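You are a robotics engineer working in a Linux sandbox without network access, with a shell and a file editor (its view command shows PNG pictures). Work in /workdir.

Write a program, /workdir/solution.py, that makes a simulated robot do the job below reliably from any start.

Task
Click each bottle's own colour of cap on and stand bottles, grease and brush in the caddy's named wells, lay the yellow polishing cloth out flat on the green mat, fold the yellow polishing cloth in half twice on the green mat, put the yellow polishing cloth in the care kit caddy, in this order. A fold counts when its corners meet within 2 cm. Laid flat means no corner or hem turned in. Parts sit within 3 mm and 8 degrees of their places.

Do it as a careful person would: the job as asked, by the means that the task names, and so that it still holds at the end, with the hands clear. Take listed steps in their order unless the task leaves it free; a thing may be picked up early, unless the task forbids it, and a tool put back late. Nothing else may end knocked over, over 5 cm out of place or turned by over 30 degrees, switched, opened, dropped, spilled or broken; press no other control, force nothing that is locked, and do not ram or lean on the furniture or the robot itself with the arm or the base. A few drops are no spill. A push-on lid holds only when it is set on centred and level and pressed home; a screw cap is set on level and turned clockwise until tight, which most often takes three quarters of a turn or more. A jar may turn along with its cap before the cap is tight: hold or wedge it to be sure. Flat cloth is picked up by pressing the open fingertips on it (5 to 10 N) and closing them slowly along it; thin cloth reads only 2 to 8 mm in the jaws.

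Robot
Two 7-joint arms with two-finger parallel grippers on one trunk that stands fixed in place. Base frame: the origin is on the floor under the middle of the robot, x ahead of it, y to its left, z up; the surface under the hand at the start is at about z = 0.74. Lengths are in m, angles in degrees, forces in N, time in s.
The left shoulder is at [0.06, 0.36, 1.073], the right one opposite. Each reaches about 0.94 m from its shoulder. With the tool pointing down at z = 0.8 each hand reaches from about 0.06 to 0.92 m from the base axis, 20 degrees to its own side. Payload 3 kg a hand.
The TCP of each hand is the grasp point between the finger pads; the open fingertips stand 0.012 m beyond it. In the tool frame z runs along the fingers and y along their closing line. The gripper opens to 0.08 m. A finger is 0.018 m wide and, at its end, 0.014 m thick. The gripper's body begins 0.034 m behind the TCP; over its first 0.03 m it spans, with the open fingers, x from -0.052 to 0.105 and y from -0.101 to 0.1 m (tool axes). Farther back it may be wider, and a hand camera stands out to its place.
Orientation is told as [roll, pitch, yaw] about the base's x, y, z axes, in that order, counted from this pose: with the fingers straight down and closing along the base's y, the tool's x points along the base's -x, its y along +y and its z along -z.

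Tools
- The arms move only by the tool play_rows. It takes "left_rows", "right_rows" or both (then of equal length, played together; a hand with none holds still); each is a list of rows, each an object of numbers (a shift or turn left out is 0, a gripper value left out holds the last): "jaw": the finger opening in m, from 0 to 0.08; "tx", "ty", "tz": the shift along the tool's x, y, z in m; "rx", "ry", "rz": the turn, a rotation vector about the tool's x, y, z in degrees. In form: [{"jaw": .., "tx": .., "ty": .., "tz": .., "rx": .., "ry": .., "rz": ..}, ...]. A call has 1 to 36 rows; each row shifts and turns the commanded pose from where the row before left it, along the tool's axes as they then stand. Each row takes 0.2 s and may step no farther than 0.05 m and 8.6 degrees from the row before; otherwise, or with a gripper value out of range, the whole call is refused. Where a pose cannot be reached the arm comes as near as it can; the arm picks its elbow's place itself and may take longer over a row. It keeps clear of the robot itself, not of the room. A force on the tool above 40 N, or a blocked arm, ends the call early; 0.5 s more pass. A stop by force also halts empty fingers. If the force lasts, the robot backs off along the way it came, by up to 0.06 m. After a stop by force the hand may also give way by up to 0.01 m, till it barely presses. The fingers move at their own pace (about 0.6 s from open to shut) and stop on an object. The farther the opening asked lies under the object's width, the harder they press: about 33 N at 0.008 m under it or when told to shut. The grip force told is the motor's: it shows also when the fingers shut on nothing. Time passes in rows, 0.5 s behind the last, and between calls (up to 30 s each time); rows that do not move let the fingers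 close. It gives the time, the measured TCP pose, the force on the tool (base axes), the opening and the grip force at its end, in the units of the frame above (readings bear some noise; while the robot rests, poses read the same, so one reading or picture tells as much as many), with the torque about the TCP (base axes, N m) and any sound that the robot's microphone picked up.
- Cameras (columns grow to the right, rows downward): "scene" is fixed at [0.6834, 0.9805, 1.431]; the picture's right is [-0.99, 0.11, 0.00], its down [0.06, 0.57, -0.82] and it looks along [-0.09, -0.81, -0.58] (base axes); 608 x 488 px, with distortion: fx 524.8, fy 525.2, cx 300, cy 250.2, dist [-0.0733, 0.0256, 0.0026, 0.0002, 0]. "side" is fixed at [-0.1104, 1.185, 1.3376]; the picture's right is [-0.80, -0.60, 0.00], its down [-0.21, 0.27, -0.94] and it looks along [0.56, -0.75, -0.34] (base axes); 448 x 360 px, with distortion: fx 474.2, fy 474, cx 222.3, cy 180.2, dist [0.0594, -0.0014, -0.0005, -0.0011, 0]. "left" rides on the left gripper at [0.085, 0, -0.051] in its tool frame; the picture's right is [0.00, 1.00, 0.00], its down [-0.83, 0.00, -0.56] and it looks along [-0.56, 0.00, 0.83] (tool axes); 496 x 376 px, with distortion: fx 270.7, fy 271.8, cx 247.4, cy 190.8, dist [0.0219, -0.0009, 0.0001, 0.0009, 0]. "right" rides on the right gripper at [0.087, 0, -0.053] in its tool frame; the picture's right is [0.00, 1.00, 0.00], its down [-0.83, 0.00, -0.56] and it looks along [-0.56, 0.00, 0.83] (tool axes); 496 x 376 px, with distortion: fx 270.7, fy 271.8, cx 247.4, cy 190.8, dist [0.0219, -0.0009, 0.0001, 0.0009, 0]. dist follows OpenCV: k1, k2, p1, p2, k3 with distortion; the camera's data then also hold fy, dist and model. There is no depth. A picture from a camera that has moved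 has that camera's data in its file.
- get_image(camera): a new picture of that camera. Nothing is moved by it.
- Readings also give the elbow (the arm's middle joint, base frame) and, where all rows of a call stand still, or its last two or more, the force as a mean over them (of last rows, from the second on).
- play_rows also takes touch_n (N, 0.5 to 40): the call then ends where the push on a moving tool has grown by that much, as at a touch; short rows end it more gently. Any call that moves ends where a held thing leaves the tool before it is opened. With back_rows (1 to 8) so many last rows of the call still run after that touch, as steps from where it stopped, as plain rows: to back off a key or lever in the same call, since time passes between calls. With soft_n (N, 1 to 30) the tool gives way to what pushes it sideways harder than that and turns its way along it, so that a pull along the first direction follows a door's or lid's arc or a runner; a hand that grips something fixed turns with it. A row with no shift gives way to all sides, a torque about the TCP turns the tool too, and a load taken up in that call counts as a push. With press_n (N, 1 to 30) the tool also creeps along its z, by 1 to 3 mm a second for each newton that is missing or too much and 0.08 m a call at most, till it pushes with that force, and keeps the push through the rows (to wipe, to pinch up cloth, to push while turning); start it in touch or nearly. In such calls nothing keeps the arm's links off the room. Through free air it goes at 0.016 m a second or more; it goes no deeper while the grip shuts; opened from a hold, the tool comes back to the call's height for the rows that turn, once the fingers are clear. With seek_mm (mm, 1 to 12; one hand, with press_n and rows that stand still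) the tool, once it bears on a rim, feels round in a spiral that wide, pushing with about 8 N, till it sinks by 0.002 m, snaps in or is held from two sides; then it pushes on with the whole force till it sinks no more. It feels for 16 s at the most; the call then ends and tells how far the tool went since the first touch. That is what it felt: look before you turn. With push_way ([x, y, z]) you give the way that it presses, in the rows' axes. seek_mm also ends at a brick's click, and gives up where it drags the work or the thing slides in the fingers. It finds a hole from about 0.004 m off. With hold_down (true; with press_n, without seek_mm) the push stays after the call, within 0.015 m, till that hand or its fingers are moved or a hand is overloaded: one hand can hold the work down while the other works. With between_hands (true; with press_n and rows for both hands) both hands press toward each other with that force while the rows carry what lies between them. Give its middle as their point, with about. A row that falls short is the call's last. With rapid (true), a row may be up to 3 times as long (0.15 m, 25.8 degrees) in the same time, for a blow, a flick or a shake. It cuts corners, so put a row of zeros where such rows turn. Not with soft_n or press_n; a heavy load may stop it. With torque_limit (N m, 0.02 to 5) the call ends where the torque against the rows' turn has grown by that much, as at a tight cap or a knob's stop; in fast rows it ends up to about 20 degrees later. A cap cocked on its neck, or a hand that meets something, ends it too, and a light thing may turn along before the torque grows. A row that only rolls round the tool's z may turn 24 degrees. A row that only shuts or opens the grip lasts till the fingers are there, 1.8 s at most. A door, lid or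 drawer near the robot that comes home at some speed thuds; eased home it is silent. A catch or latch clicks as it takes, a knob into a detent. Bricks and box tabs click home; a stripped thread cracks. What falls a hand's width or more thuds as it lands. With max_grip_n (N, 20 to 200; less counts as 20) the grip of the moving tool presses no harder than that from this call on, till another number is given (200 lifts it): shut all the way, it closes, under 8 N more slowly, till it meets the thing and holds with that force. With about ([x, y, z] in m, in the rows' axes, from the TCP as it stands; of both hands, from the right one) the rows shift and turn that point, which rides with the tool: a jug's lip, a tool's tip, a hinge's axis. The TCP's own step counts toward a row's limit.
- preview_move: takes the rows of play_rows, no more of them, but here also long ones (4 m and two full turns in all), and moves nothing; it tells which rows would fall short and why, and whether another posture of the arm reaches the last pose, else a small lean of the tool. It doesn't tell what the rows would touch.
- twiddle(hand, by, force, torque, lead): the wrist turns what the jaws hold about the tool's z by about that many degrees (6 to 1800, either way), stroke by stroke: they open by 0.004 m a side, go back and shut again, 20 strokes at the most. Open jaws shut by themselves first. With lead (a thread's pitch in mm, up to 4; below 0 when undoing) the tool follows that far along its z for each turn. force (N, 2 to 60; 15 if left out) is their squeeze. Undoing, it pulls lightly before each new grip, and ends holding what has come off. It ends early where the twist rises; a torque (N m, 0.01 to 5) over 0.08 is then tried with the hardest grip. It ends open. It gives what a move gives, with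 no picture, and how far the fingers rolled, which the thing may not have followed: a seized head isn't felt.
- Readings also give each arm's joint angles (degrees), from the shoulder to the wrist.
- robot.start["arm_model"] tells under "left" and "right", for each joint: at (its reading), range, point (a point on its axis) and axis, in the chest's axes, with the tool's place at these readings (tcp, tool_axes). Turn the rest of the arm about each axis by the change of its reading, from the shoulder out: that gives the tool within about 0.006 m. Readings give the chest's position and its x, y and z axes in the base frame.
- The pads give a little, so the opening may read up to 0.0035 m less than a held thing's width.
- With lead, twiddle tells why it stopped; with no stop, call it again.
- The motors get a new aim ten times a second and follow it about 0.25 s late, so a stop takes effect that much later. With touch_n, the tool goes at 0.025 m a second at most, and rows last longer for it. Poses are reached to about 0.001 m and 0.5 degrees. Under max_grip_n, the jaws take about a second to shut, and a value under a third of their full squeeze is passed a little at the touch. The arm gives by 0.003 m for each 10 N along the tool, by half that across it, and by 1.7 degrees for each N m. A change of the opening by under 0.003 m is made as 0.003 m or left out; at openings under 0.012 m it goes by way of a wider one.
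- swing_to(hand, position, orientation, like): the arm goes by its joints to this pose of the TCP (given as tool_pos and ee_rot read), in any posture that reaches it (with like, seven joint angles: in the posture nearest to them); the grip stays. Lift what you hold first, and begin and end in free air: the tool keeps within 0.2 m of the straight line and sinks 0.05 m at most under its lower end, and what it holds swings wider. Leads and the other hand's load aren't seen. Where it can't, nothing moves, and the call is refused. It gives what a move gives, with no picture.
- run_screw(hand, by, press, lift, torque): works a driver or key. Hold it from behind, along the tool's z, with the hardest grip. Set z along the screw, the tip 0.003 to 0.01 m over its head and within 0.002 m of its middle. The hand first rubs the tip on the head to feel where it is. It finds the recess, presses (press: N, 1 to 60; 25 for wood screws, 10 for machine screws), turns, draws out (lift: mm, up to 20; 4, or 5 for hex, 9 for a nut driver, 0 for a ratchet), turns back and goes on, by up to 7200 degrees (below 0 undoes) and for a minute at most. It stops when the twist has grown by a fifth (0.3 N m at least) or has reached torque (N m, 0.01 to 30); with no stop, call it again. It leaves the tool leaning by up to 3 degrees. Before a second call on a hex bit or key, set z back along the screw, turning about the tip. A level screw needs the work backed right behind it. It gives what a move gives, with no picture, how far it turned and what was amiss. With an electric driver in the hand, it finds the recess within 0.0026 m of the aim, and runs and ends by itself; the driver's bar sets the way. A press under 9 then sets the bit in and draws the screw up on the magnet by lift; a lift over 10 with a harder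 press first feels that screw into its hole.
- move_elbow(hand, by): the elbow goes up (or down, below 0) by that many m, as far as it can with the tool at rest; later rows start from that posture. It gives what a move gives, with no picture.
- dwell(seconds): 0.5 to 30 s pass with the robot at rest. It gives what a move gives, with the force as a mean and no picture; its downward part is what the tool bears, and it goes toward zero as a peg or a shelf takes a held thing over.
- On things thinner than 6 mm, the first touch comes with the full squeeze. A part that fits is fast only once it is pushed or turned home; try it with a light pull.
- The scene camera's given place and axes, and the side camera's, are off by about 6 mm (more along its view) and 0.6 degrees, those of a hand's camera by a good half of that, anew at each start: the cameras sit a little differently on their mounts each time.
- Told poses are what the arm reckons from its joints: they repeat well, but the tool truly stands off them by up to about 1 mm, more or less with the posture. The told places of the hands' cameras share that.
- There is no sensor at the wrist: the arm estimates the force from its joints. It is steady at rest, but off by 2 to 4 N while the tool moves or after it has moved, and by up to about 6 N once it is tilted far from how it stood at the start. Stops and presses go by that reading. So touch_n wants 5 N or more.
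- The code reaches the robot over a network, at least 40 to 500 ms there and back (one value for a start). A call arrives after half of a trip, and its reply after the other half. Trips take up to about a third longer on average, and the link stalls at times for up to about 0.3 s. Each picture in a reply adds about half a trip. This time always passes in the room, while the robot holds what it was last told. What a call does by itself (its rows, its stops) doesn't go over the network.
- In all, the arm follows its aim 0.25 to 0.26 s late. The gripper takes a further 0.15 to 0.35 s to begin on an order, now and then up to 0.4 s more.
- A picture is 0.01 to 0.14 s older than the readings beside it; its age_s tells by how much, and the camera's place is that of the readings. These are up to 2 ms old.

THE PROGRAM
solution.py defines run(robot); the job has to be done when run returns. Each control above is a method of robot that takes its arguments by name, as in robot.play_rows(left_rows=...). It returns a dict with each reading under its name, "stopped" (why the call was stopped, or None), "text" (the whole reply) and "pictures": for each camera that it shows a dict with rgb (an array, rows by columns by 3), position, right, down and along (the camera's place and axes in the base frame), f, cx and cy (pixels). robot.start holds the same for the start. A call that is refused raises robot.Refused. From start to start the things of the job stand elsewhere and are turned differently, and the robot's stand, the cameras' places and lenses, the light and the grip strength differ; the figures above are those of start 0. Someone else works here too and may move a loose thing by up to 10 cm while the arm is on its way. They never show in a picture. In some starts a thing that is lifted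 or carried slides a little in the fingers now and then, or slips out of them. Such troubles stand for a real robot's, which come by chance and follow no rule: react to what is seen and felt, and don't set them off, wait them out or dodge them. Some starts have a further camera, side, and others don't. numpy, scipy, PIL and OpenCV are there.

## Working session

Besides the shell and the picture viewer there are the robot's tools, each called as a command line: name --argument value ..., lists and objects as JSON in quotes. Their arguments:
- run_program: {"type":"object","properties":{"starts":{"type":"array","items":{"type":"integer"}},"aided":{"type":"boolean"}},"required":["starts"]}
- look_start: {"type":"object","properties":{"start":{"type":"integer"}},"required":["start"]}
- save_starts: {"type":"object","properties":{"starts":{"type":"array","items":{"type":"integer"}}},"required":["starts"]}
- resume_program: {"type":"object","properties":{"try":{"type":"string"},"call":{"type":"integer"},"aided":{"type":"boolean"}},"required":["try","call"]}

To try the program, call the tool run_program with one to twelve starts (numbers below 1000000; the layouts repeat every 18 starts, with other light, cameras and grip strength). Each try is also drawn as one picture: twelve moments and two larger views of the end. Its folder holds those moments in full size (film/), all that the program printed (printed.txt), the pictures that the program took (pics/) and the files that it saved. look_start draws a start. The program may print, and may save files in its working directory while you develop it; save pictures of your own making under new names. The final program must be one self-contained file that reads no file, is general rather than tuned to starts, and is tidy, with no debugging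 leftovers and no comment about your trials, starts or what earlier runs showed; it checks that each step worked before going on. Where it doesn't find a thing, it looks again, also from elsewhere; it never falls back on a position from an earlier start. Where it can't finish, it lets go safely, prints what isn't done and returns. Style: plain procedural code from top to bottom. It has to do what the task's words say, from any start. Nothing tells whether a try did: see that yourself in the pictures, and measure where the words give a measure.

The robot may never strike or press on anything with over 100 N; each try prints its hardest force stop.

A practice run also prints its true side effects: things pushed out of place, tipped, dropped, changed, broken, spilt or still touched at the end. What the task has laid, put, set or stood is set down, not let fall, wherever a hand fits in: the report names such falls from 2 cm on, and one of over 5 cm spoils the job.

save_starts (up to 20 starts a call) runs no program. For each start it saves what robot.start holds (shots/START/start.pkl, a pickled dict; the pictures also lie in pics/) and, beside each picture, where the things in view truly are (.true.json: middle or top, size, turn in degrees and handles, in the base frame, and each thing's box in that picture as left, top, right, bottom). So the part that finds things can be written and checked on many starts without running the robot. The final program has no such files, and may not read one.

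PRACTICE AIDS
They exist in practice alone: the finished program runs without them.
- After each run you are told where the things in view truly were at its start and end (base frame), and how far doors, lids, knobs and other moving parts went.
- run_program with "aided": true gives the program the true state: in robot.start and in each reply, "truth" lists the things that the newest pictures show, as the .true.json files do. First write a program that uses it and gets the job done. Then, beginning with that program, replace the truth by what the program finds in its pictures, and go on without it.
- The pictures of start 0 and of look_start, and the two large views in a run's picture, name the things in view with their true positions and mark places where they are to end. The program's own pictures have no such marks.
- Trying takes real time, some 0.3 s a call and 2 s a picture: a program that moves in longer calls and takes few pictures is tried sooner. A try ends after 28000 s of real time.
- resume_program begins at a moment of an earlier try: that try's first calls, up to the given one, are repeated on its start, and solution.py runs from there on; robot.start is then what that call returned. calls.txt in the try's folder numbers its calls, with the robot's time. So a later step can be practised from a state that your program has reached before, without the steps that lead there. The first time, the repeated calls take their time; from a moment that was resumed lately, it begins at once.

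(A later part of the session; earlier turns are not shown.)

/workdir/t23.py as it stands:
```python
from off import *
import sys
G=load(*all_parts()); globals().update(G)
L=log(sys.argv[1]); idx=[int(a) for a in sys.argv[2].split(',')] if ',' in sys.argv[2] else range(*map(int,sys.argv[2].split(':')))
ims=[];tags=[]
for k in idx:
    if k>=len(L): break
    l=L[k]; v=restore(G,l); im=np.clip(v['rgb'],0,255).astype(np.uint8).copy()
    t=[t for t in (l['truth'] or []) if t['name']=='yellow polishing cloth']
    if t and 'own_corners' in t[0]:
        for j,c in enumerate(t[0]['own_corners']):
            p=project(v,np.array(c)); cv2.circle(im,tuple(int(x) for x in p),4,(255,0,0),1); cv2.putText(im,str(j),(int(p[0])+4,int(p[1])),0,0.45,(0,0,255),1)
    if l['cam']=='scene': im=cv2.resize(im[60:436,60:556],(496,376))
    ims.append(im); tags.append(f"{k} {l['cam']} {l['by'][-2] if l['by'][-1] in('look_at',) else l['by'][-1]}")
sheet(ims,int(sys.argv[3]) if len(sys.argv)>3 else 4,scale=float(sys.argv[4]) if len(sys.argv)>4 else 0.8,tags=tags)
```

```bash
cd /workdir && cat runs/033_start1/out.txt | cut -c1-260 | head -n -3; python3 t23.py 033_start1 5:30 5 0.5
```

```text
C| fold
  C| see #0 t769 open 0.95 area 1.00 box 0.282x0.274 gaps [245, 366, 263, 272, 376, 270] corners q0.82:2@5 q0.55:1@7 q0.54:0@14 q0.61:3@2
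  C| pinch #3 l w2.0 c1@6 r w2.0 c2@10
  C| taut 0.252 -> 0.267 base [-0.053 -0.006] way -260 line -170 L[180.   0.] R[180.   6.] #4 l w2.0 c1@7 r w2.0 c2@10
  C| lower left 0.08 #5 seen [-0.013 -0.145] true [[-0.006, -0.14, 0.011]]
  C| lower right 0.08 #6 seen [-0.013  0.114] true [[-0.005, 0.123, 0.014]]
  C| lower left 0.04 #7 seen [-0.01  -0.147] true [[-0.007, -0.139, 0.011]]
  C| lower right 0.04 #8 seen [-0.012  0.11 ] true [[-0.006, 0.124, 0.014]]
C| turn_strip
  C| see #9 t828 open 0.50 area 0.54 box 0.292x0.143 gaps [20, 263, 271, 275, 283, 9] corners q0.39:3@7 q0.13:0@4 q0.03:1@7 q0.40:- q0.41:-
C| fold
  C| see #10 t847 open 0.50 area 0.54 box 0.294x0.141 gaps [20, 262, 269, 274, 281, 8] corners q0.32:- q0.28:3@8 q0.07:0@6 q0.02:1@7 q0.62:-
  C| pinch #12 r w43.8 c1@157
Traceback (most recent call last):
  File "solution.py", line 1695, in run
    try: (resumed if STATE else _run)(r)
         ~~~~~~~~~~~~~~~~~~~~~~~~~~~~^^^
  File "solution.py", line 1690, in resumed
    exec(RESUME)
    ~~~~^^^^^^^^
  File "<string>", line 1, in <module>
  File "solution.py", line 1647, in g
    try: return f(*a,**k)
                ~^^^^^^^^
  File "solution.py", line 1465, in fold
    pinch(*best[1:], layers)
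    ~~~~~^^^^^^^^^^^^^^^^^^^
  File "solution.py", line 1673, in pinch
    try: return _pinch(*a,**k)
                ~~~~~~^^^^^^^^
  File "solution.py", line 1198, in pinch
    raise Trouble('the cloth is not where it was seen')
<run_path>.Trouble: the cloth is not where it was seen
```

View /workdir/v/a.png

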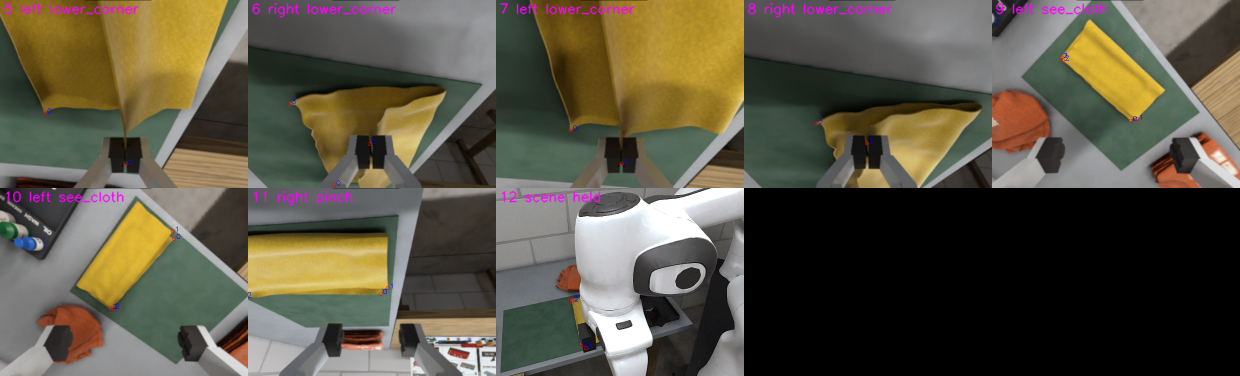

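```bash
cd /workdir && wc -l src/*.py && cat src/p0_head.py && cat src/p4_cloth.py
```

```text
    94 src/dev.py
   182 src/exp.py
    79 src/p0_head.py
   318 src/p1_motion.py
   392 src/p2_vision.py
   322 src/p3_parts.py
   425 src/p4_cloth.py
    68 src/p5_run.py
     2 src/state.py
  1882 total
"""Packs a bicycle care kit: caps the bottles, fills the caddy, then spreads, folds and stows the cloth.

A pose is [x, y, z, yaw, lean_x, lean_y]: the TCP, the turn about the fingers, and the level
direction in which the fingers lean, with the lean in degrees as its length.
"""
import itertools

import cv2
import numpy as np
from scipy.optimize import least_squares
from scipy.spatial.transform import Rotation

HANDS = ('left', 'right')
OTHER = {'left': 'right', 'right': 'left'}
TABLE = 0.74
MAT_TOP = TABLE + 0.002
TRAVEL_Z, CARRY_Z = TABLE + 0.16, TABLE + 0.22

# The robot: link lengths, and the hand as boxes (x, y and z limits in tool axes).
UPPER_ARM, FOREARM, WRIST_OFFSET, HAND_LENGTH = 0.3266, 0.3928, 0.088, 0.207
REACH = 0.703
TIP = 0.012
FINGERS_DOWN = np.diag([-1.0, 1.0, -1.0])
CAMERA_AT, SIGHT_LINE = np.array([0.086, 0.0, -0.052]), np.array([-0.42, 0.0, 0.907])
HAND_BOXES = np.array([[[-0.035, 0.035], [-0.102, 0.102], [-0.11, -0.034]],
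                       [[-0.053, 0.0], [-0.03, 0.03], [-0.11, -0.034]],
                       [[0.0, 0.106], [-0.025, 0.025], [-0.11, -0.036]],
                       [[-0.06, 0.06], [-0.06, 0.06], [-0.28, -0.11]]])

# The things of the job. A label is its u, v and z on the caddy, its length and its breadth.
MAT_SIZE = np.array([0.44, 0.325])
CADDY_SIZE, CADDY_TOP, CADDY_FLOOR = np.array([0.18, 0.268]), TABLE + 0.022, TABLE + 0.004
LABELS = np.array([[0.0697, -0.0529, CADDY_TOP, 0.0238, 0.0106], [0.0251, -0.0529, CADDY_TOP, 0.0374, 0.0093],
                   [-0.0217, -0.0527, CADDY_TOP, 0.0373, 0.0072], [-0.0665, -0.0526, CADDY_TOP, 0.0371, 0.0084],
                   [-0.0006, 0.0452, CADDY_FLOOR, 0.051, 0.011]])
WELLS = {'brush': (-0.0669, -0.0944), 'grease': (-0.0221, -0.0946), 'wash': (0.0248, -0.0948), 'oil': (0.0678, -0.095)}
TRAY = (0.0, 0.044)
BOTTLES = ('oil', 'wash')
CAP_RADIUS, CAP_HEIGHT = 0.0095, 0.02
CAP_SECTIONS = [(True, [(0.0, CAP_RADIUS), (CAP_HEIGHT, CAP_RADIUS)])]
PARTS = {
    'oil': {'colour': 'blue', 'seat': 0.072, 'sections': [
        (True, [(0.0, 0.0145), (0.027, 0.0145)]), (False, [(0.027, 0.0145), (0.052, 0.0145)]),
        (True, [(0.052, 0.0145), (0.064, 0.0145), (0.072, 0.007)]), (False, [(0.072, 0.006), (0.078, 0.006), (0.088, 0.002)])]},
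    'wash': {'colour': 'green', 'seat': 0.082, 'sections': [
        (True, [(0.0, 0.0175), (0.028, 0.0175)]), (False, [(0.028, 0.0175), (0.061, 0.0175)]),
        (True, [(0.061, 0.0175), (0.074, 0.0175), (0.082, 0.007)]), (False, [(0.082, 0.006), (0.088, 0.006), (0.098, 0.002)])]},
    'oil cap': {'colour': 'blue', 'sections': CAP_SECTIONS},
    'wash cap': {'colour': 'green', 'sections': CAP_SECTIONS},
    'brush': {'colour': 'wood', 'sections': [(False, [(0.0, 0.01), (0.02, 0.01)]), (True, [(0.02, 0.01), (0.036, 0.01)])]},
    'grease': {'colour': 'light', 'sections': [(False, [(0.0, 0.02), (0.038, 0.02)]), (True, [(0.038, 0.02)])]}}

# Places to look at on the bench (u, v), and from how far.
LOOKOUTS = ((-0.3, 0.04, 0.38), (-0.29, -0.26, 0.38), (-0.08, -0.05, 0.38), (-0.45, -0.3, 0.3), (-0.45, 0.02, 0.3),
            (-0.27, -0.15, 0.26), (-0.27, 0.08, 0.26), (-0.27, -0.36, 0.26), (0.05, 0.0, 0.38))
CLOTH_LOOKOUTS = ((-0.42, -0.3), (-0.08, 0.0), (-0.3, 0.0), (0.1, 0.0), (-0.2, -0.3))

# The cloth: its side, and how high a hand hangs it by a corner.
SIDE, HANG = 0.27, 0.38
# How so many layers are pinched: the opening, how far in from the edge, the push, and the least that they read in the jaws.
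PINCHES = {1: {'jaw': 0.042, 'depth': 0.0, 'press': 8, 'least': 0.001},
           2: {'jaw': 0.044, 'depth': 0.015, 'press': 9, 'least': 0.0029},
           4: {'jaw': 0.06, 'depth': 0.014, 'press': 12, 'least': 0.0029}}
# The ways of two hands (how far along, how high) that lay it out about 0, and that lay its lower half from 0 on.
LAY_PATH = np.array([(-0.165, 0.3), (-0.105, 0.225), (0.1, 0.035), (0.125, TIP + 0.004)])
FOLD_PATH = np.array([(-0.045, 0.305), (0.005, 0.26), (0.16, 0.135)])
STOW_PATH = ((-0.06, 0.2), (-0.06, 0.15), (0.04, 0.05), (0.055, 0.03))

TRIES, SPREAD_TRIES = 5, 12

robot = None
readings = {}      # the newest value of every reading
aims = {}          # hand -> the pose it was last sent to
mounts = {}        # hand -> correction of its camera's place and turn
world = {}         # what has been found on the bench


class Trouble(Exception):
    """A step did not go as planned; the caller looks again and retries."""


# ---------------------------------------------------------------- pinching the cloth

def weak_hand():
    """The hand that reaches less of the mat."""
    return max(HANDS, key=lambda hand: distance(world['mat'], shoulder(hand)))


def strong_hand():
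    return OTHER[weak_hand()]


def holding_spot():
    """Where the weak hand can hold the cloth without barring the other arm's way to the mat."""
    side = np.sign(bench_coords(shoulder(weak_hand()))[1] - bench_coords(shoulder(strong_hand()))[1])
    return bench_point(-0.24, 0.115 * side)[:2]


def see_cloth(span=0.4):
    """Looks at the whole cloth with a free hand's camera, from farther and from elsewhere if need be."""
    hands = [hand for hand in HANDS if hand not in world['pinched']]
    for count, place in enumerate([None] * 3 + [place for lookout in CLOTH_LOOKOUTS for place in (lookout, None)]):
        try:
            view = look_at(bench_point(*place) if place else at_height(world['cloth'], TABLE), span + 0.04 * (count % 3), hands)
        except Trouble as trouble:
            print(f'Could not look for the cloth from one place: {trouble}.')
            continue
        note_heaps(view)
        for hand in world['pinched']:
            view = hiding(view, box_corners(aims[hand], hand_boxes(0.0)))
        cloth = find_cloth(view)
        if cloth and cloth['area'] > 0.006:
            world['cloth'] = cloth['middle']
            if cloth['whole'] or world['pinched']:
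                return cloth
    raise Trouble('the cloth is not to be seen')


def brushing(places, height):
    """How deep the ends of a hand's body would dip into the T-shirt at some places, with the TCP at a height over the bench."""
    heights = cv2.dilate(world['heaps']['orange'], disc(2))
    cells = np.clip(np.round(grid_cells(world['heap_grid'], places)).astype(int), 0, np.array(heights.shape[::-1]) - 1)
    return np.maximum(heights[cells[..., 1], cells[..., 0]] - height - 0.03, 0)


def pinch_options(hand, corner, closing, slack, layers=1):
    """The costs and poses of a hand that pinches a corner, closing along a way or within some slack of it."""
    if distance(corner['at'], shoulder(hand)) > 0.9:
        return []
    points, inward, options = clutter('yellow', 'orange'), angle_of(corner['inward']), []
    for turn in range(-slack, slack + 1, 15):
        askew = wrap(closing + turn - inward, 180)
        way = heading(inward + askew)
        point = corner['at'] + 0.0105 * heading(inward - 0.6 * np.clip(askew, -45, 45)) + PINCHES[layers]['depth'] * way
        cost = abs(turn) / 20 + max(abs(askew) - 50, 0) / 10 + 40 * brushing(point + np.outer([-0.1, 0.1], way), TIP).max()
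        options += [(cost + more, pose) for more, pose in poses_at(
            hand, at_height(point, floor_at(point) + TIP), closing + turn + np.array([-90, 90]), PINCHES[layers]['jaw'], points, range(-30, 31, 6))]
    return options


def pair_options(left, right, slack, layers=1):
    """The cost and the poses of both hands pinching a corner each, their pads along the hem between them; or None."""
    closing = angle_of(right['at'] - left['at']) + 90
    options = [sorted(pinch_options(hand, corner, closing, slack, layers), key=lambda option: option[0])[:16]
               for hand, corner in zip(HANDS, (left, right))]
    return cheapest((a[0] + b[0] + crowding(poses), poses) for a, b in itertools.product(*options) for poses in [{'left': a[1], 'right': b[1]}])


def crowding(poses):
    gap = arms_gap(poses)
    return 200 * max(0.045 - gap, 0) if gap > 0.02 else np.inf


def pinch(poses, corners, layers=1):
    """Brings one or both hands over their corners, looks again where those lie, presses on them and shuts the fingers."""
    starts = {}
    for hand in sorted(poses, key=lambda hand: hand != weak_hand()):
        pose, corner = poses[hand], corners[hand]
        above = shifted(pose, dz=0.1)
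        aside = shifted(above, *0.07 * unit((pose - aims[OTHER[hand]])[:2]))
        travel(hand, aside if world['pinched'] and can_reach(hand, aside) else above, jaw=PINCHES[layers]['jaw'])
        world['pinched'].add(hand)
        move(hand, above)
        cloth = find_cloth(look(hand))
        if cloth is None or np.linalg.norm(cloth['outline'] - corner['at'], axis=1).min() > 0.02:
            raise Trouble('the cloth is not where it was seen')
        tip = tip_of(cloth['outline'], corner['at'], -corner['inward'], 0.025)
        if distance(tip, corner['at']) < 0.015:
            pose = shifted(pose, *(tip - corner['at']))
        starts[hand] = shifted(pose, *-0.012 * tool_axes(pose)[:, 2])
    move_hands({hand: [shifted(pose, dz=0.03), pose] for hand, pose in starts.items()}, step=0.015)
    rows = {hand + '_rows': [{}] * 7 + [{'jaw': 0.0}, {}] for hand in poses}
    stopped = call('play_rows', **rows, press_n=PINCHES[layers]['press'], max_grip_n=20)['stopped']
    aims.update({hand: measured_pose(hand) for hand in poses})
    if stopped:
        raise Trouble(stopped)
    check_pinches(poses)
    move_hands({hand: [shifted(aims[hand], dz=0.04)] for hand in poses}, step=0.02, rest=1)
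    check_pinches(poses, layers)


def check_pinches(hands=HANDS, layers=1):
    if any(width(hand) < PINCHES[layers]['least'] for hand in hands):
        raise Trouble('the fingers do not hold the cloth')


def release(*hands):
    """Opens the fingers and draws the hands up from the cloth."""
    set_jaws(hands, 0.03)
    move_hands({hand: [shifted(aims[hand], dz=0.04), lifted(hand, shifted(aims[hand], dz=0.04), TRAVEL_Z)] for hand in hands}, step=0.02)
    world['pinched'] -= set(hands)


def put_cloth_down():
    """After a mishap: lowers what still hangs from the hands on to the bench and lets go of it."""
    holders = [hand for hand in world['pinched'] if PINCHES[1]['least'] <= width(hand) < 0.02]
    if len(holders) == 1 and aims[holders[0]][2] > MAT_TOP + 0.1:
        for hand in world['pinched'] - set(holders):
            release(hand)
        lay_by_one(holders[0], heading(aims[holders[0]][3] + 90))
    if holders:
        move_hands({hand: [reaching(hand, at_height(aims[hand], min(aims[hand][2], floor_at(aims[hand][:2]) + 0.025)), aims[hand][3], aims[hand][4:])]
                    for hand in holders}, step=0.015)
    if world['pinched']:
        release(*world['pinched'])


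# ---------------------------------------------------------------- laying the cloth

def lay_by_one(hand, inward):
    """Hangs the cloth from one hand and lays it out, trailing it toward the weak hand's holding spot."""
    end = holding_spot()
    spots = make_grid(bench_point(-0.02, 0.0), world['mat_yaw'], 0.2, 0.11, 0.01).reshape(-1, 2)
    start = max((spot for spot in spots if in_reach(hand, at_height(spot, MAT_TOP + HANG))),
                key=lambda spot: min(distance(spot, end), 0.42) - 0.3 * abs(bench_coords(spot)[1]))
    run, way = distance(start, end), unit(end - start)
    wanted = aims[hand][3] + angle_of(-way) - angle_of(inward)
    yaw = min(yaw_choices(hand, end, wanted), key=lambda choice: abs(wrap(choice - wanted)) + 0.01 * abs(choice - aims[hand][3]))
    high = MAT_TOP + HANG + 0.05
    before = start - 0.04 * heading(bearing(hand, start))
    there = [reaching(hand, at_height(aims[hand], high), aims[hand][3]), reaching(hand, at_height(before, high), yaw)]
    down = [reaching(hand, at_height(start + along * way, MAT_TOP + up), yaw)
            for along, up in ((0.0, HANG), (0.06, HANG - 0.045), (run, max(HANG - 0.03 - run, TIP + 0.006)))]
    make_way(hand, there + down)
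    move(hand, *there, step=0.025, rest=2)
    check_pinches([hand])
    move(hand, *down, step=0.02)
    world['cloth'] = end - 0.17 * way
    check_pinches([hand])


def station(sweep, along, up):
    """The poses of both hands at one place of a sweep.

    A sweep has a base point and a way to go, the line from the left hand to the right one and their span,
    and for each hand a grip: its yaw off that line, and how far its fingers lean toward the other hand.
    """
    middle, line = sweep['base'] + along * heading(sweep['way']), heading(sweep['line'])
    return {hand: reaching(hand, at_height(middle + side * sweep['span'] / 2 * line, MAT_TOP + up),
                           sweep['line'] + sweep[hand][0], -side * sweep[hand][1] * line) for hand, side in zip(HANDS, (-1, 1))}


def sweep_now():
    """The sweep on which the hands stand."""
    line = angle_of(aims['right'] - aims['left'])
    line = wrap(line + 90) - 90
    return {'base': (aims['left'] + aims['right'])[:2] / 2, 'way': 0.0, 'line': line, 'span': distance(aims['left'], aims['right']),
            **{hand: np.array([aims[hand][3] - line, -side * aims[hand][4:] @ heading(line)]) for hand, side in zip(HANDS, (-1, 1))}}


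def sweep_sketches(span, places, ground, sides, strictness, toward):
    """For each line and way, the cost and the sweep with the base that suits the arms and the mat best."""
    bases = make_grid(bench_point(-0.08, 0.0), world['mat_yaw'], 0.15, 0.15, 0.006).reshape(-1, 2)
    natural = angle_of(sum(heading(bearing(hand, bench_point(-0.1, 0.0))) for hand in HANDS)) - 90
    for line, side in itertools.product(natural + wrap(world['mat_yaw'] + np.arange(0, 360, 10) - natural), sides):
        way, across = heading(line + side), heading(line)
        patch = bases[:, None] + [along * way + aside * (span / 2 + 0.01) * across for along in ground for aside in (-1, 1)]
        costs = strictness * np.maximum(np.abs(bench_coords(patch)) + 0.006 - MAT_SIZE / 2, 0).max(axis=(1, 2))
        for hand, aside in zip(HANDS, (-1, 1)):
            spots = bases[:, None] + np.outer(places[:, 0], way) + aside * span / 2 * across
            far = np.linalg.norm(spots - shoulder(hand)[:2], axis=2).max(axis=1)
            costs += far + 25 * np.maximum(far - 0.79, 0) + 1000 * np.maximum(far - 0.885, 0)
            costs += 40 * np.maximum(*(brushing(spots + end * way, places[:, 1]).max(axis=1) for end in (-0.1, 0.1)))
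            if toward is not None and hand == weak_hand():
                costs += 15 * np.linalg.norm(spots[:, -1] - toward, axis=1)
        if abs(line - natural) < 80:
            yield costs.min(), {'base': bases[costs.argmin()], 'way': line + side, 'line': line, 'span': span}


def plan_sweep(span, places, ground, sides=(90, -90), strictness=300, toward=None):
    """The sweep on which the arms best pass some places (along, up), with a stretch of its way lying on the mat."""
    points, now, plans = clutter('yellow', 'orange'), sweep_now() if world['pinched'] else None, []
    for cost, sketch in sorted(sweep_sketches(span, places, ground, sides, strictness, toward), key=lambda sketch: sketch[0])[:14]:
        grips = []
        for hand in HANDS:
            options = []
            for grip in itertools.product(range(-360, 541, 180), (0, 6, 12, 18, 24)):
                poses = [station({**sketch, 'left': grip, 'right': grip}, *place)[hand] for place in places] \
                    if -230 < (sketch['line'] + grip[0] - bearing(hand, sketch['base'])) * (1 if hand == 'left' else -1) < 135 else []
                if poses and all(can_reach(hand, pose) and room_gap(pose, 0.03, points) > 0.002 and wrist_clears(hand, pose, points) for pose in poses):
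                    change = np.abs(grip - now[hand]) @ [1 / 50, 1 / 8] if now else grip[1] / 20
                    options.append((change + max(np.linalg.norm(pose[4:]) for pose in poses) / 20, np.array(grip, float), poses))
            grips.append(options)
        for left, right in itertools.product(*grips):
            strain = max(crowding({'left': a, 'right': b}) for a, b in zip(left[2], right[2]))
            turn = abs(sketch['line'] - now['line']) / 60 if now else 0
            plans.append((cost + left[0] + right[0] + strain + turn, {**sketch, 'left': left[1], 'right': right[1]}))
    if not cheapest(plans):
        raise Trouble('the arms have no way to lay the cloth')
    return cheapest(plans)[1]


def follow(stations, **options):
    move_hands({hand: [poses[hand] for poses in stations] for hand in HANDS}, **options)
    check_pinches()


def hang_taut(sweep, place):
    """Hangs the cloth from both hands at a place of a sweep and draws it taut. Gives the sweep with the span that this allows."""
    now, strong = sweep_now(), strong_hand()
    outward = heading(sweep['line']) * (1 if strong == 'right' else -1)

    def widened(span):
        return {**sweep, 'span': span, 'base': sweep['base'] + (span - sweep['span']) / 2 * outward}

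    start = widened(min(now['span'], sweep['span']) - 0.003)
    goal = {**start, 'base': start['base'] + place[0] * heading(sweep['way']), 'way': 0.0}
    stations = [station({key: now[key] + share * (goal[key] - now[key]) for key in now}, 0.0, up * place[1])
                for share, up in ((0.1, 0.4), (0.25, 0.7), (0.45, 0.95), (0.6, 1.0), (0.8, 1.0), (1.0, 1.0))]
    follow(stations, step=0.025, rest=4)
    move(strong, station(widened(sweep['span'] + 0.035), *place)[strong], step=0.003, touch_n=5)
    check_pinches()
    return widened(sweep_now()['span'] - 0.01)


def cloth_side(cloth):
    """On which side of the line from the left hand to the right one the cloth lay when they took it: 90 or -90."""
    return 90 * np.sign((cloth['middle'] - aims['left'][:2]) @ heading(sweep_now()['line'] + 90))


def lay_by_two(cloth, adjacent):
    """Hangs the cloth from both hands and lays it out. Tells whether they seem to hold the two ends of a hem."""
    path = LAY_PATH if adjacent else LAY_PATH * [0.8, 0.9]
    if adjacent:
        sweep = plan_sweep(SIDE - 0.015, path[[0, -1]], (-SIDE / 2, SIDE / 2), [-cloth_side(cloth)])
    else:
        sweep = plan_sweep(SIDE + 0.04, path[[0, -1]], (-0.11, 0.11), strictness=30, toward=holding_spot())
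    sweep = hang_taut(sweep, path[0])
    follow([station(sweep, *place) for place in path], step=0.015)
    world['cloth'] = sweep['base']
    world['leading'] = [aims[hand][:2] for hand in HANDS]
    return SIDE - 0.05 < sweep['span'] < SIDE


# ---------------------------------------------------------------- spreading the cloth

def lies_flat(cloth):
    """Whether the cloth is a full square with four sharp corners, all of it on the mat."""
    tips = [tip['at'] for tip in box_tips(cloth)]
    sharp = all(any(corner['quality'] > 0.4 and distance(corner['at'], tip) < 0.008 for corner in cloth['corners']) for tip in tips)
    full = all(abs(distance(a, b) - SIDE) < 0.012 for a, b in zip(tips, tips[1:] + tips[:1])) and cloth['area'] > 0.95 * SIDE ** 2
    return sharp and full and (np.abs(bench_coords(cloth['outline'])) < MAT_SIZE / 2 + 0.005).all()


def take_both_corners(cloth):
    """Lays the cloth out by two corners that look as if they share a hem. Tells whether there were any."""
    options = []
    for left, right in itertools.permutations([corner for corner in cloth['corners'] if corner['quality'] > 0.35], 2):
        span = distance(left['at'], right['at'])
        option = 0.2 < span < SIDE + 0.012 and pair_options(left, right, 45)
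        if option:
            used = sum(distance(corner['at'], place) < 0.05 for corner in (left, right) for place in world['leading'])
            options.append((option[0] / 4 + 2 * used - 3 * (left['quality'] + right['quality']), option[1], {'left': left, 'right': right}))
    if options:
        pinch(*cheapest(options)[1:])
        lay_by_two(cloth, True)
        release(*HANDS)
    return bool(options)


def take_one_corner(cloth):
    """Takes the likeliest corner, with the weak hand if it can, and lays the cloth out by it."""
    hands = [hand for hand in HANDS if distance(cloth['middle'], shoulder(OTHER[hand])) > 0.45]
    best = cheapest((cost / 8 - 3 * corner['quality'] + (hand != weak_hand()), hand, pose, corner)
                    for corner in cloth['corners'] for hand in hands or HANDS
                    for cost, pose in pinch_options(hand, corner, angle_of(corner['inward']), 75, 1 + (corner['quality'] < 0.3)))
    if best is None:
        raise Trouble('no hand can get at the cloth')
    _, hand, pose, corner = best
    pinch({hand: pose}, {hand: corner})
    lay_by_one(hand, corner['inward'])
    world['leading'] = []
    if hand != weak_hand() or corner['quality'] < 0.3:
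        release(hand)


def take_second_corner(cloth):
    """While the weak hand holds a corner, takes the next corner, or else the hem near the far one, and lays the cloth out by both."""
    hand, held, outline = strong_hand(), aims[weak_hand()], cloth['outline']
    options = []
    for corner in cloth['corners']:
        span = np.linalg.norm(at_height(corner['at'], MAT_TOP) - held[:3])
        if corner['quality'] > 0.3 and 0.19 < span < SIDE + 0.005:
            options += [(cost / 8 - 2 - 3 * corner['quality'] + 10 * abs(span - SIDE), pose, corner, True)
                        for cost, pose in pinch_options(hand, corner, angle_of(corner['at'] - held[:2]) + 90, 90)]
    tip = int(np.linalg.norm(outline - held[:2], axis=1).argmax())
    for steps in (-40, 40, -28, 28):
        behind, at, ahead = outline[(tip + steps + np.array([-5, 0, 5])) % len(outline)]
        hem = {'at': at, 'inward': heading(angle_of(ahead - behind) + 90)}
        off_diagonal = abs((at - held[:2]) @ heading(angle_of(outline[tip] - held[:2]) + 90))
        options += [(cost / 8 - 20 * off_diagonal, pose, hem, False) for cost, pose in pinch_options(hand, hem, angle_of(hem['inward']), 45)]
    if not options:
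        raise Trouble('the other hand cannot get at the cloth')
    _, pose, corner, adjacent = cheapest(options)
    pinch({hand: pose}, {hand: corner})
    release(*(HANDS if lay_by_two(cloth, adjacent) and adjacent else [hand]))


def spread_cloth():
    for _ in range(SPREAD_TRIES):
        cloth = see_cloth()
        if world['pinched']:
            take_second_corner(cloth)
        elif lies_flat(cloth):
            return
        elif not take_both_corners(cloth):
            take_one_corner(cloth)
    raise Trouble('the cloth does not lie flat')


# ---------------------------------------------------------------- folding and stowing the cloth

def lower_corner(hand, sweep, along):
    """Where the corner of the cloth's lower half lies under a hand that stands some way along a sweep."""
    way, outward = heading(sweep['way']), heading(sweep['line']) * (1 if hand == 'right' else -1)
    cloth = find_cloth(look(hand))
    lying = cloth['outline'][(cloth['outline'] - sweep['base']) @ way < along - 0.01] if cloth else np.zeros((0, 2))
    tip = tip_of(lying, sweep['base'] + sweep['span'] / 2 * outward, outward - way, 0.08)
    if tip is None:
        raise Trouble("the cloth's lower half is not where it was laid")
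    return tip


def fold(layers):
    """Hangs the cloth by one side, lays its lower half on the mat, and then lays the upper half back over it."""
    cloth = see_cloth()
    tips = box_tips(cloth)
    sides = [(tips[k], tips[(k + 1) % 4]) for k in range(0, 4, layers)]
    best = cheapest((*option, {'left': left, 'right': right}) for side in sides for left, right in (side, side[::-1])
                    for option in [pair_options(left, right, 0, layers)] if option)
    if best is None:
        raise Trouble('the hands cannot get at a side of the cloth')
    pinch(*best[1:], layers)
    sweep = plan_sweep(SIDE / layers - 0.018, np.array([*FOLD_PATH[[0, -1]], (0.0, 0.02)]), (-0.02, 0.14), [cloth_side(cloth)])
    sweep = hang_taut(sweep, FOLD_PATH[0])
    follow([station(sweep, *place) for place in (*FOLD_PATH, (0.135, 0.125), (0.08, 0.07))], step=0.012)
    for along, up in ((0.08, 0.07), (0.04, 0.045)):
        follow([station(sweep, along, up)], step=0.012)
        left, right = (lower_corner(hand, sweep, along) for hand in HANDS)
    turn = wrap(angle_of(right - left) - sweep['line'])
    sweep = {**sweep, 'base': (left + right) / 2, 'way': sweep['way'] + turn, 'line': sweep['line'] + turn}
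    follow([station(sweep, 0.013 + 0.005 * layers, 0.033), station(sweep, 0.001 + 0.005 * layers, TIP + 0.003 + 0.003 * layers)], step=0.008)
    release(*HANDS)
    world['cloth'], world['spine'] = sweep['base'] + SIDE / 4 * heading(sweep['way']), sweep['way']


def turn_strip():
    """Presses the open fingers on the once folded cloth and slides it to where both hands can take a short side."""
    hand, cloth = strong_hand(), see_cloth()
    sweep = plan_sweep(SIDE / 2 - 0.018, np.array([*FOLD_PATH[[0, -1]], (0.0, TIP)]), (-0.02, SIDE - 0.02))
    here, along, _, _ = rectangle(cloth['outline'])
    there, points = sweep['base'] + (SIDE / 2 - 0.02) * heading(sweep['way']), clutter('yellow', 'orange')
    starts, ends = (poses_at(hand, at_height(place, MAT_TOP + TIP), [yaw - 90, yaw + 90], 0.08, points)
                    for place, yaw in ((here, along), (there, sweep['way'])))
    best = cheapest((a[0] + b[0] + abs(a[1][3] - b[1][3]) / 20, a[1], b[1]) for a, b in itertools.product(starts, ends))
    if best is None:
        raise Trouble('no hand can turn the cloth')
    _, start, end = best
    make_way(hand, [start, end])
    travel(hand, shifted(start, dz=0.05), jaw=0.08)
    move(hand, shifted(start, dz=0.01), step=0.015)
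    call('play_rows', **{hand + '_rows': [{}] * 7}, press_n=7)
    aims[hand] = measured_pose(hand)
    move(hand, make_pose(at_height(end, aims[hand][2]), end[3]), step=0.006, turn=4, press_n=7)
    move(hand, shifted(end, dz=0.06), step=0.02)
    world['cloth'] = there


def stow_cloth():
    """Takes the folded cloth by its last fold and lays it in the caddy's tray."""
    hand = strong_hand()
    search('caddy')
    cloth = see_cloth(0.3)
    middle, yaw, _, _ = rectangle(cloth['outline'])
    outward = heading(world['spine'] + wrap(yaw - world['spine'], 90))
    offsets = cloth['outline'] - middle
    edge = (offsets[np.abs(offsets @ [-outward[1], outward[0]]) < 0.015] @ outward).max()
    spine = {'at': middle + edge * outward, 'inward': -outward}
    best = cheapest(pinch_options(hand, spine, angle_of(outward), 0, 4))
    if best is None:
        raise Trouble('the hand cannot get at the folded cloth')
    pinch({hand: best[1]}, {hand: spine}, 4)
    tray, points, lays = caddy_points(world['caddy'], TRAY), clutter('yellow'), []
    for way in world['caddy'][2] + np.arange(0, 360, 90):
        for yaw in yaw_choices(hand, tray, aims[hand][3] + way - angle_of(outward), 360):
            path = [reaching(hand, at_height(tray + along * heading(way), CADDY_FLOOR + up), yaw) for along, up in STOW_PATH]
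            gap = min(room_gap(pose, 0.03, points[points[:, 2] > CADDY_TOP]) for pose in path)
            lays.append((abs(yaw - aims[hand][3]) / 100 + 200 * max(0.03 - gap, 0) if gap > 0.003 else np.inf, path))
    if not cheapest(lays):
        raise Trouble('the hand has no way into the tray')
    path = cheapest(lays)[1]
    make_way(hand, path)
    move(hand, lifted(hand, aims[hand], path[0][2]), path[0], step=0.015, turn=5, rest=3)
    check_pinches([hand], 4)
    move(hand, *path[1:], step=0.012)
    release(hand)
    world['cloth'] = tray


def find_mat_closely():
    """Corrects the mat's place from a hand camera's view of all of it."""
    mat = find_mat([look_at(bench_point(-0.03, 0.0), 0.42)])
    if mat and distance(mat[0], world['mat']) < 0.04:
        world['mat'], world['mat_yaw'] = mat
```

```bash
cd /workdir && cat src/p5_run.py && cat src/dev.py && cat mkres.py && cat build.sh
```

```text
# ---------------------------------------------------------------- the job

def find_bench():
    views = [prepared(picture, camera) for camera, picture in robot.start['pictures'].items()]
    for hand in (None, *HANDS):
        if hand:
            inward = 0.12 * heading(bearing(hand, aims[hand]))
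            move(hand, shifted(aims[hand], *-inward, 0.05))
            views = [look(camera) for camera in robot.start['pictures']]
        mat = find_mat(views)
        if mat:
            world['mat'], world['mat_yaw'] = mat
            world['wall'] = find_wall(views)
            if world['wall']:
                world['heap_grid'] = make_grid(bench_point(-0.1, -0.15), world['mat_yaw'], 0.5, 0.36, 0.01)
                world['heaps'] = {colour: np.zeros(world['heap_grid'].shape[:2]) for colour in ('orange', 'yellow')}
                return
    raise Trouble('the mat and the bench are not to be seen')


def loose_parts():
    return [name for name in PARTS if name not in world['stowed'] and not (name.endswith(' cap') and world['capped'].get(name[:-4]))]


def persist(step, *arguments):
    """Does a step; after a mishap it makes things safe, looks again and tries anew."""
    for attempt in range(TRIES):
        try:
            if attempt:
                recover()
                if loose_parts():
                    search('caddy', *loose_parts())
            return step(*arguments)
        except Trouble as trouble:
            print(f'Trying again: {trouble}.')
    raise Trouble('it failed five times')


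def run(the_robot):
    global robot
    robot = the_robot
    readings.update(robot.start)
    aims.update({hand: measured_pose(hand) for hand in HANDS})
    mounts.clear()
    world.update(shoulders={hand: np.array(robot.start['arm_model'][hand]['point'][0]) for hand in HANDS},
                 parts={}, held={}, pinched=set(), leading=[], capped={}, stowed=set())
    find_bench()
    persist(search, 'caddy', *PARTS)
    for hand in HANDS:
        persist(calibrate, hand)
    for bottle in BOTTLES:
        persist(click_cap, bottle)
    for name in WELLS:
        persist(stand_in_well, name)
    pack_cloth()


def pack_cloth():
    find_mat_closely()
    world['cloth'] = bench_point(*CLOTH_LOOKOUTS[0])[:2]
    persist(spread_cloth)
    persist(fold, 1)
    persist(turn_strip)
    persist(fold, 2)
    persist(stow_cloth)
    see_cloth(0.3)


# ---- development only
import sys, pickle, time, traceback, functools
LOG=[]; CALLS=[]; TRUTH=[]; DEPTH=[0]
_call=call
def call(control, **a):
    r=_call(control, **a)
    if r.get('truth'): TRUTH[:]=r['truth']
    if control=='get_image':
        p=dict(r['pictures'][a['camera']]); p['rgb']=cv2.imencode('.png',p['rgb'])[1]
        LOG.append(dict(cam=a['camera'],pic=p,truth=r.get('truth'),S={k:v for k,v in readings.items() if k not in('pictures','text','truth')},
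                        world=pickle.dumps({k:v for k,v in world.items() if k!='heap_grid'}),mounts=dict(mounts),aims=dict(aims),by=[f.name for f in traceback.extract_stack()[-7:-2]]))
    else:
        CALLS.append(dict(control=control,a={k:(v if not k.endswith('_rows') else len(v)) for k,v in a.items()},S={k:v for k,v in readings.items() if k not in('pictures','truth','arm_model')},aims=dict(aims),by=[f.name for f in traceback.extract_stack()[-7:-1]],n=len(LOG)))
        extra=[l[:150] for l in r['text'].split('\n') if not l.startswith(('left_','right_','chest','t:','left joints','right joints')) and 'as much as was asked' not in l]
        if extra: print('  '*DEPTH[0]+'!',r['t'],extra)
    return r
def short(x):
    if isinstance(x,np.ndarray): return str(np.round(x,4).tolist()) if x.size<13 else 'arr'
    if isinstance(x,dict): return ('cloth(%.4f,%s,%s)'%(x['area'],x['whole'],[(np.round(bench_coords(c['at']),3).tolist(),round(c['quality'],2)) for c in x['corners']]) if 'outline' in x else 'corner(%s,%.2f)'%(np.round(bench_coords(x['at']),3).tolist(),x['quality']) if 'quality' in x else '{'+','.join(f'{k}:{short(v)}' for k,v in x.items())+'}' if len(x)<8 else 'dict')
    if isinstance(x,(tuple,list,set)): return '('+','.join(short(v) for v in list(x)[:8])+')'
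    if isinstance(x,(float,np.floating)): return '%.4f'%x
    return 'fn' if callable(x) else str(x)
def traced(name):
    f=globals()[name]
    def g(*a,**k):
        print('  '*DEPTH[0]+name,short(a),'t',readings.get('t'),'#%d'%len(LOG)); DEPTH[0]+=1
        try: r=f(*a,**k)
        finally: DEPTH[0]-=1
        if r is not None: print('  '*DEPTH[0]+' ->',short(r))
        return r
    globals()[name]=g
def traced1(name):
    f=globals()[name]
    def g(*a,**k):
        r=f(*a,**k); print('  '*DEPTH[0]+name,short(a),'->',short(r),'t',readings.get('t'),'#%d'%len(LOG)); return r
    globals()[name]=g
def traced0(name):
    f=globals()[name]
    def g(*a,**k):
        print('  '*DEPTH[0]+'C|',name); DEPTH[0]+=1
        try: return f(*a,**k)
        finally: DEPTH[0]-=1
    globals()[name]=g
for n in 'search calibrate pick shift set_down click_cap stand_in_well into_well recover'.split(): traced(n)
for n in 'lower note_things'.split(): traced1(n)
for n in 'take_one_corner take_second_corner take_both_corners fold turn_strip stow_cloth'.split(): traced0(n)
def bc(p): return np.round([*bench_coords(p),p[2]-MAT_TOP],3).tolist()
def true_cloth():
    t=[t for t in TRUTH if t['name']=='yellow polishing cloth']
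    return (np.array(t[0]['own_corners']),t[0]['lies_open']) if t else (None,None)
def say(*a): print('  '*DEPTH[0]+'C|',*a)
_see=see_cloth
def see_cloth(*a):
    cl=_see(*a); C,o=true_cloth()
    if C is not None:
        ids=lambda p:min((round(distance(p,c)*1000),k) for k,c in enumerate(C))
        r=rectangle(cl['outline'])
        say('see #%d t%.0f open %.2f area %.2f box %.3fx%.3f'%(len(LOG)-1,readings['t'],o,cl['area']/SIDE**2,r[2],r[3]),'gaps',[round(1000*float(np.linalg.norm(a-b))) for a,b in itertools.combinations(C,2)],
            'corners',' '.join('q%.2f:%s'%(c['quality'],'%d@%d'%ids(c['at'])[::-1] if ids(c['at'])[0]<20 else '-') for c in cl['corners'] if c['quality']>0.1 or ids(c['at'])[0]<10))
    return cl
_see0=_see
def held(tag):
    look('scene'); C,o=true_cloth()
    if C is not None: say(tag,'#%d'%(len(LOG)-1),*['%s w%.1f c%d@%d'%(h[0],1000*width(h),*min((round(1000*np.linalg.norm(c-measured(h)[0])),k) for k,c in enumerate(C))[::-1]) for h in sorted(world['pinched'])])
_pinch=pinch
def pinch(*a,**k):
    try: return _pinch(*a,**k)
    finally: held('pinch')
_hang=hang_taut
def hang_taut(*a):
    s0=sweep_now()['span']; s=_hang(*a); held('taut %.3f -> %.3f base %s way %.0f line %.0f L%s R%s'%(s0,s['span']+0.01,bench_coords(s['base']).round(3),s['way']-world['mat_yaw'],s['line']-world['mat_yaw'],s['left'],s['right'])); return s
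_low=lower_corner
def lower_corner(hand,sweep,along):
    p=_low(hand,sweep,along); C,_=true_cloth(); ax=np.array([heading(sweep['way']),heading(sweep['line'])])
    if C is not None: say('lower',hand,along,'#%d'%(len(LOG)-1),'seen',(ax@(p-sweep['base'])).round(3),'true',[(np.r_[ax@(c[:2]-sweep['base']),c[2]-MAT_TOP]).round(3).tolist() for c in C if distance(c,p)<0.04 and c[2]<MAT_TOP+0.028])
    return p
def resumed(r):
    global robot
    robot=r; st=pickle.loads(STATE); readings.update(st['S']); readings.update(r.start); world.update(st['world']); world['pinched']=set(world['pinched']); world.setdefault('leading',[]); mounts.update(st['mounts'])
    world['heap_grid']=make_grid(bench_point(-0.1,-0.15),world['mat_yaw'],0.5,0.36,0.01)
    aims.update({h:measured_pose(h) for h in HANDS})
    for h in HANDS:
        if h not in mounts: calibrate(h)
    exec(RESUME)
STATE=None; SPREAD_TRIES=10
_run=run
def run(r):
    out=sys.stdout; sys.stdout=open('out.txt','w',buffering=1)
    try: (resumed if STATE else _run)(r)
    except Exception: traceback.print_exc(file=sys.stdout); print(traceback.format_exc()[-300:],file=out)
    finally: print(mounts); pickle.dump(LOG,open('log.pkl','wb')); pickle.dump(CALLS,open('calls.pkl','wb'))
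TRIES=3
# usage: mkres.py RUN LOGINDEX 'code'  -> builds solution.py for resuming; prints the call number
import sys,pickle,os,re
run,k,code=sys.argv[1],int(sys.argv[2]),sys.argv[3]
L=pickle.load(open(f'/workdir/runs/{run}/log.pkl','rb')); l=L[k]
st=dict(S=l['S'],world=pickle.loads(l['world']),mounts=l['mounts'])
open('/workdir/src/state.py','w').write(f'STATE={pickle.dumps(st)!r}\nRESUME={code!r}\n')
os.system('bash /workdir/build.sh src/dev.py src/state.py '+' '.join(sys.argv[4:]))
t=l['S']['t']; print([x.strip() for x in open(f'/workdir/runs/{run}/calls.txt') if 'get_image' in x and abs(float(x.split()[1])-t)<0.8], t)
cd /workdir; cat src/p[0-9]_*.py $@ > solution.py; python3 -m pyflakes solution.py 2>/dev/null | head; python3 -c "import solution"
```

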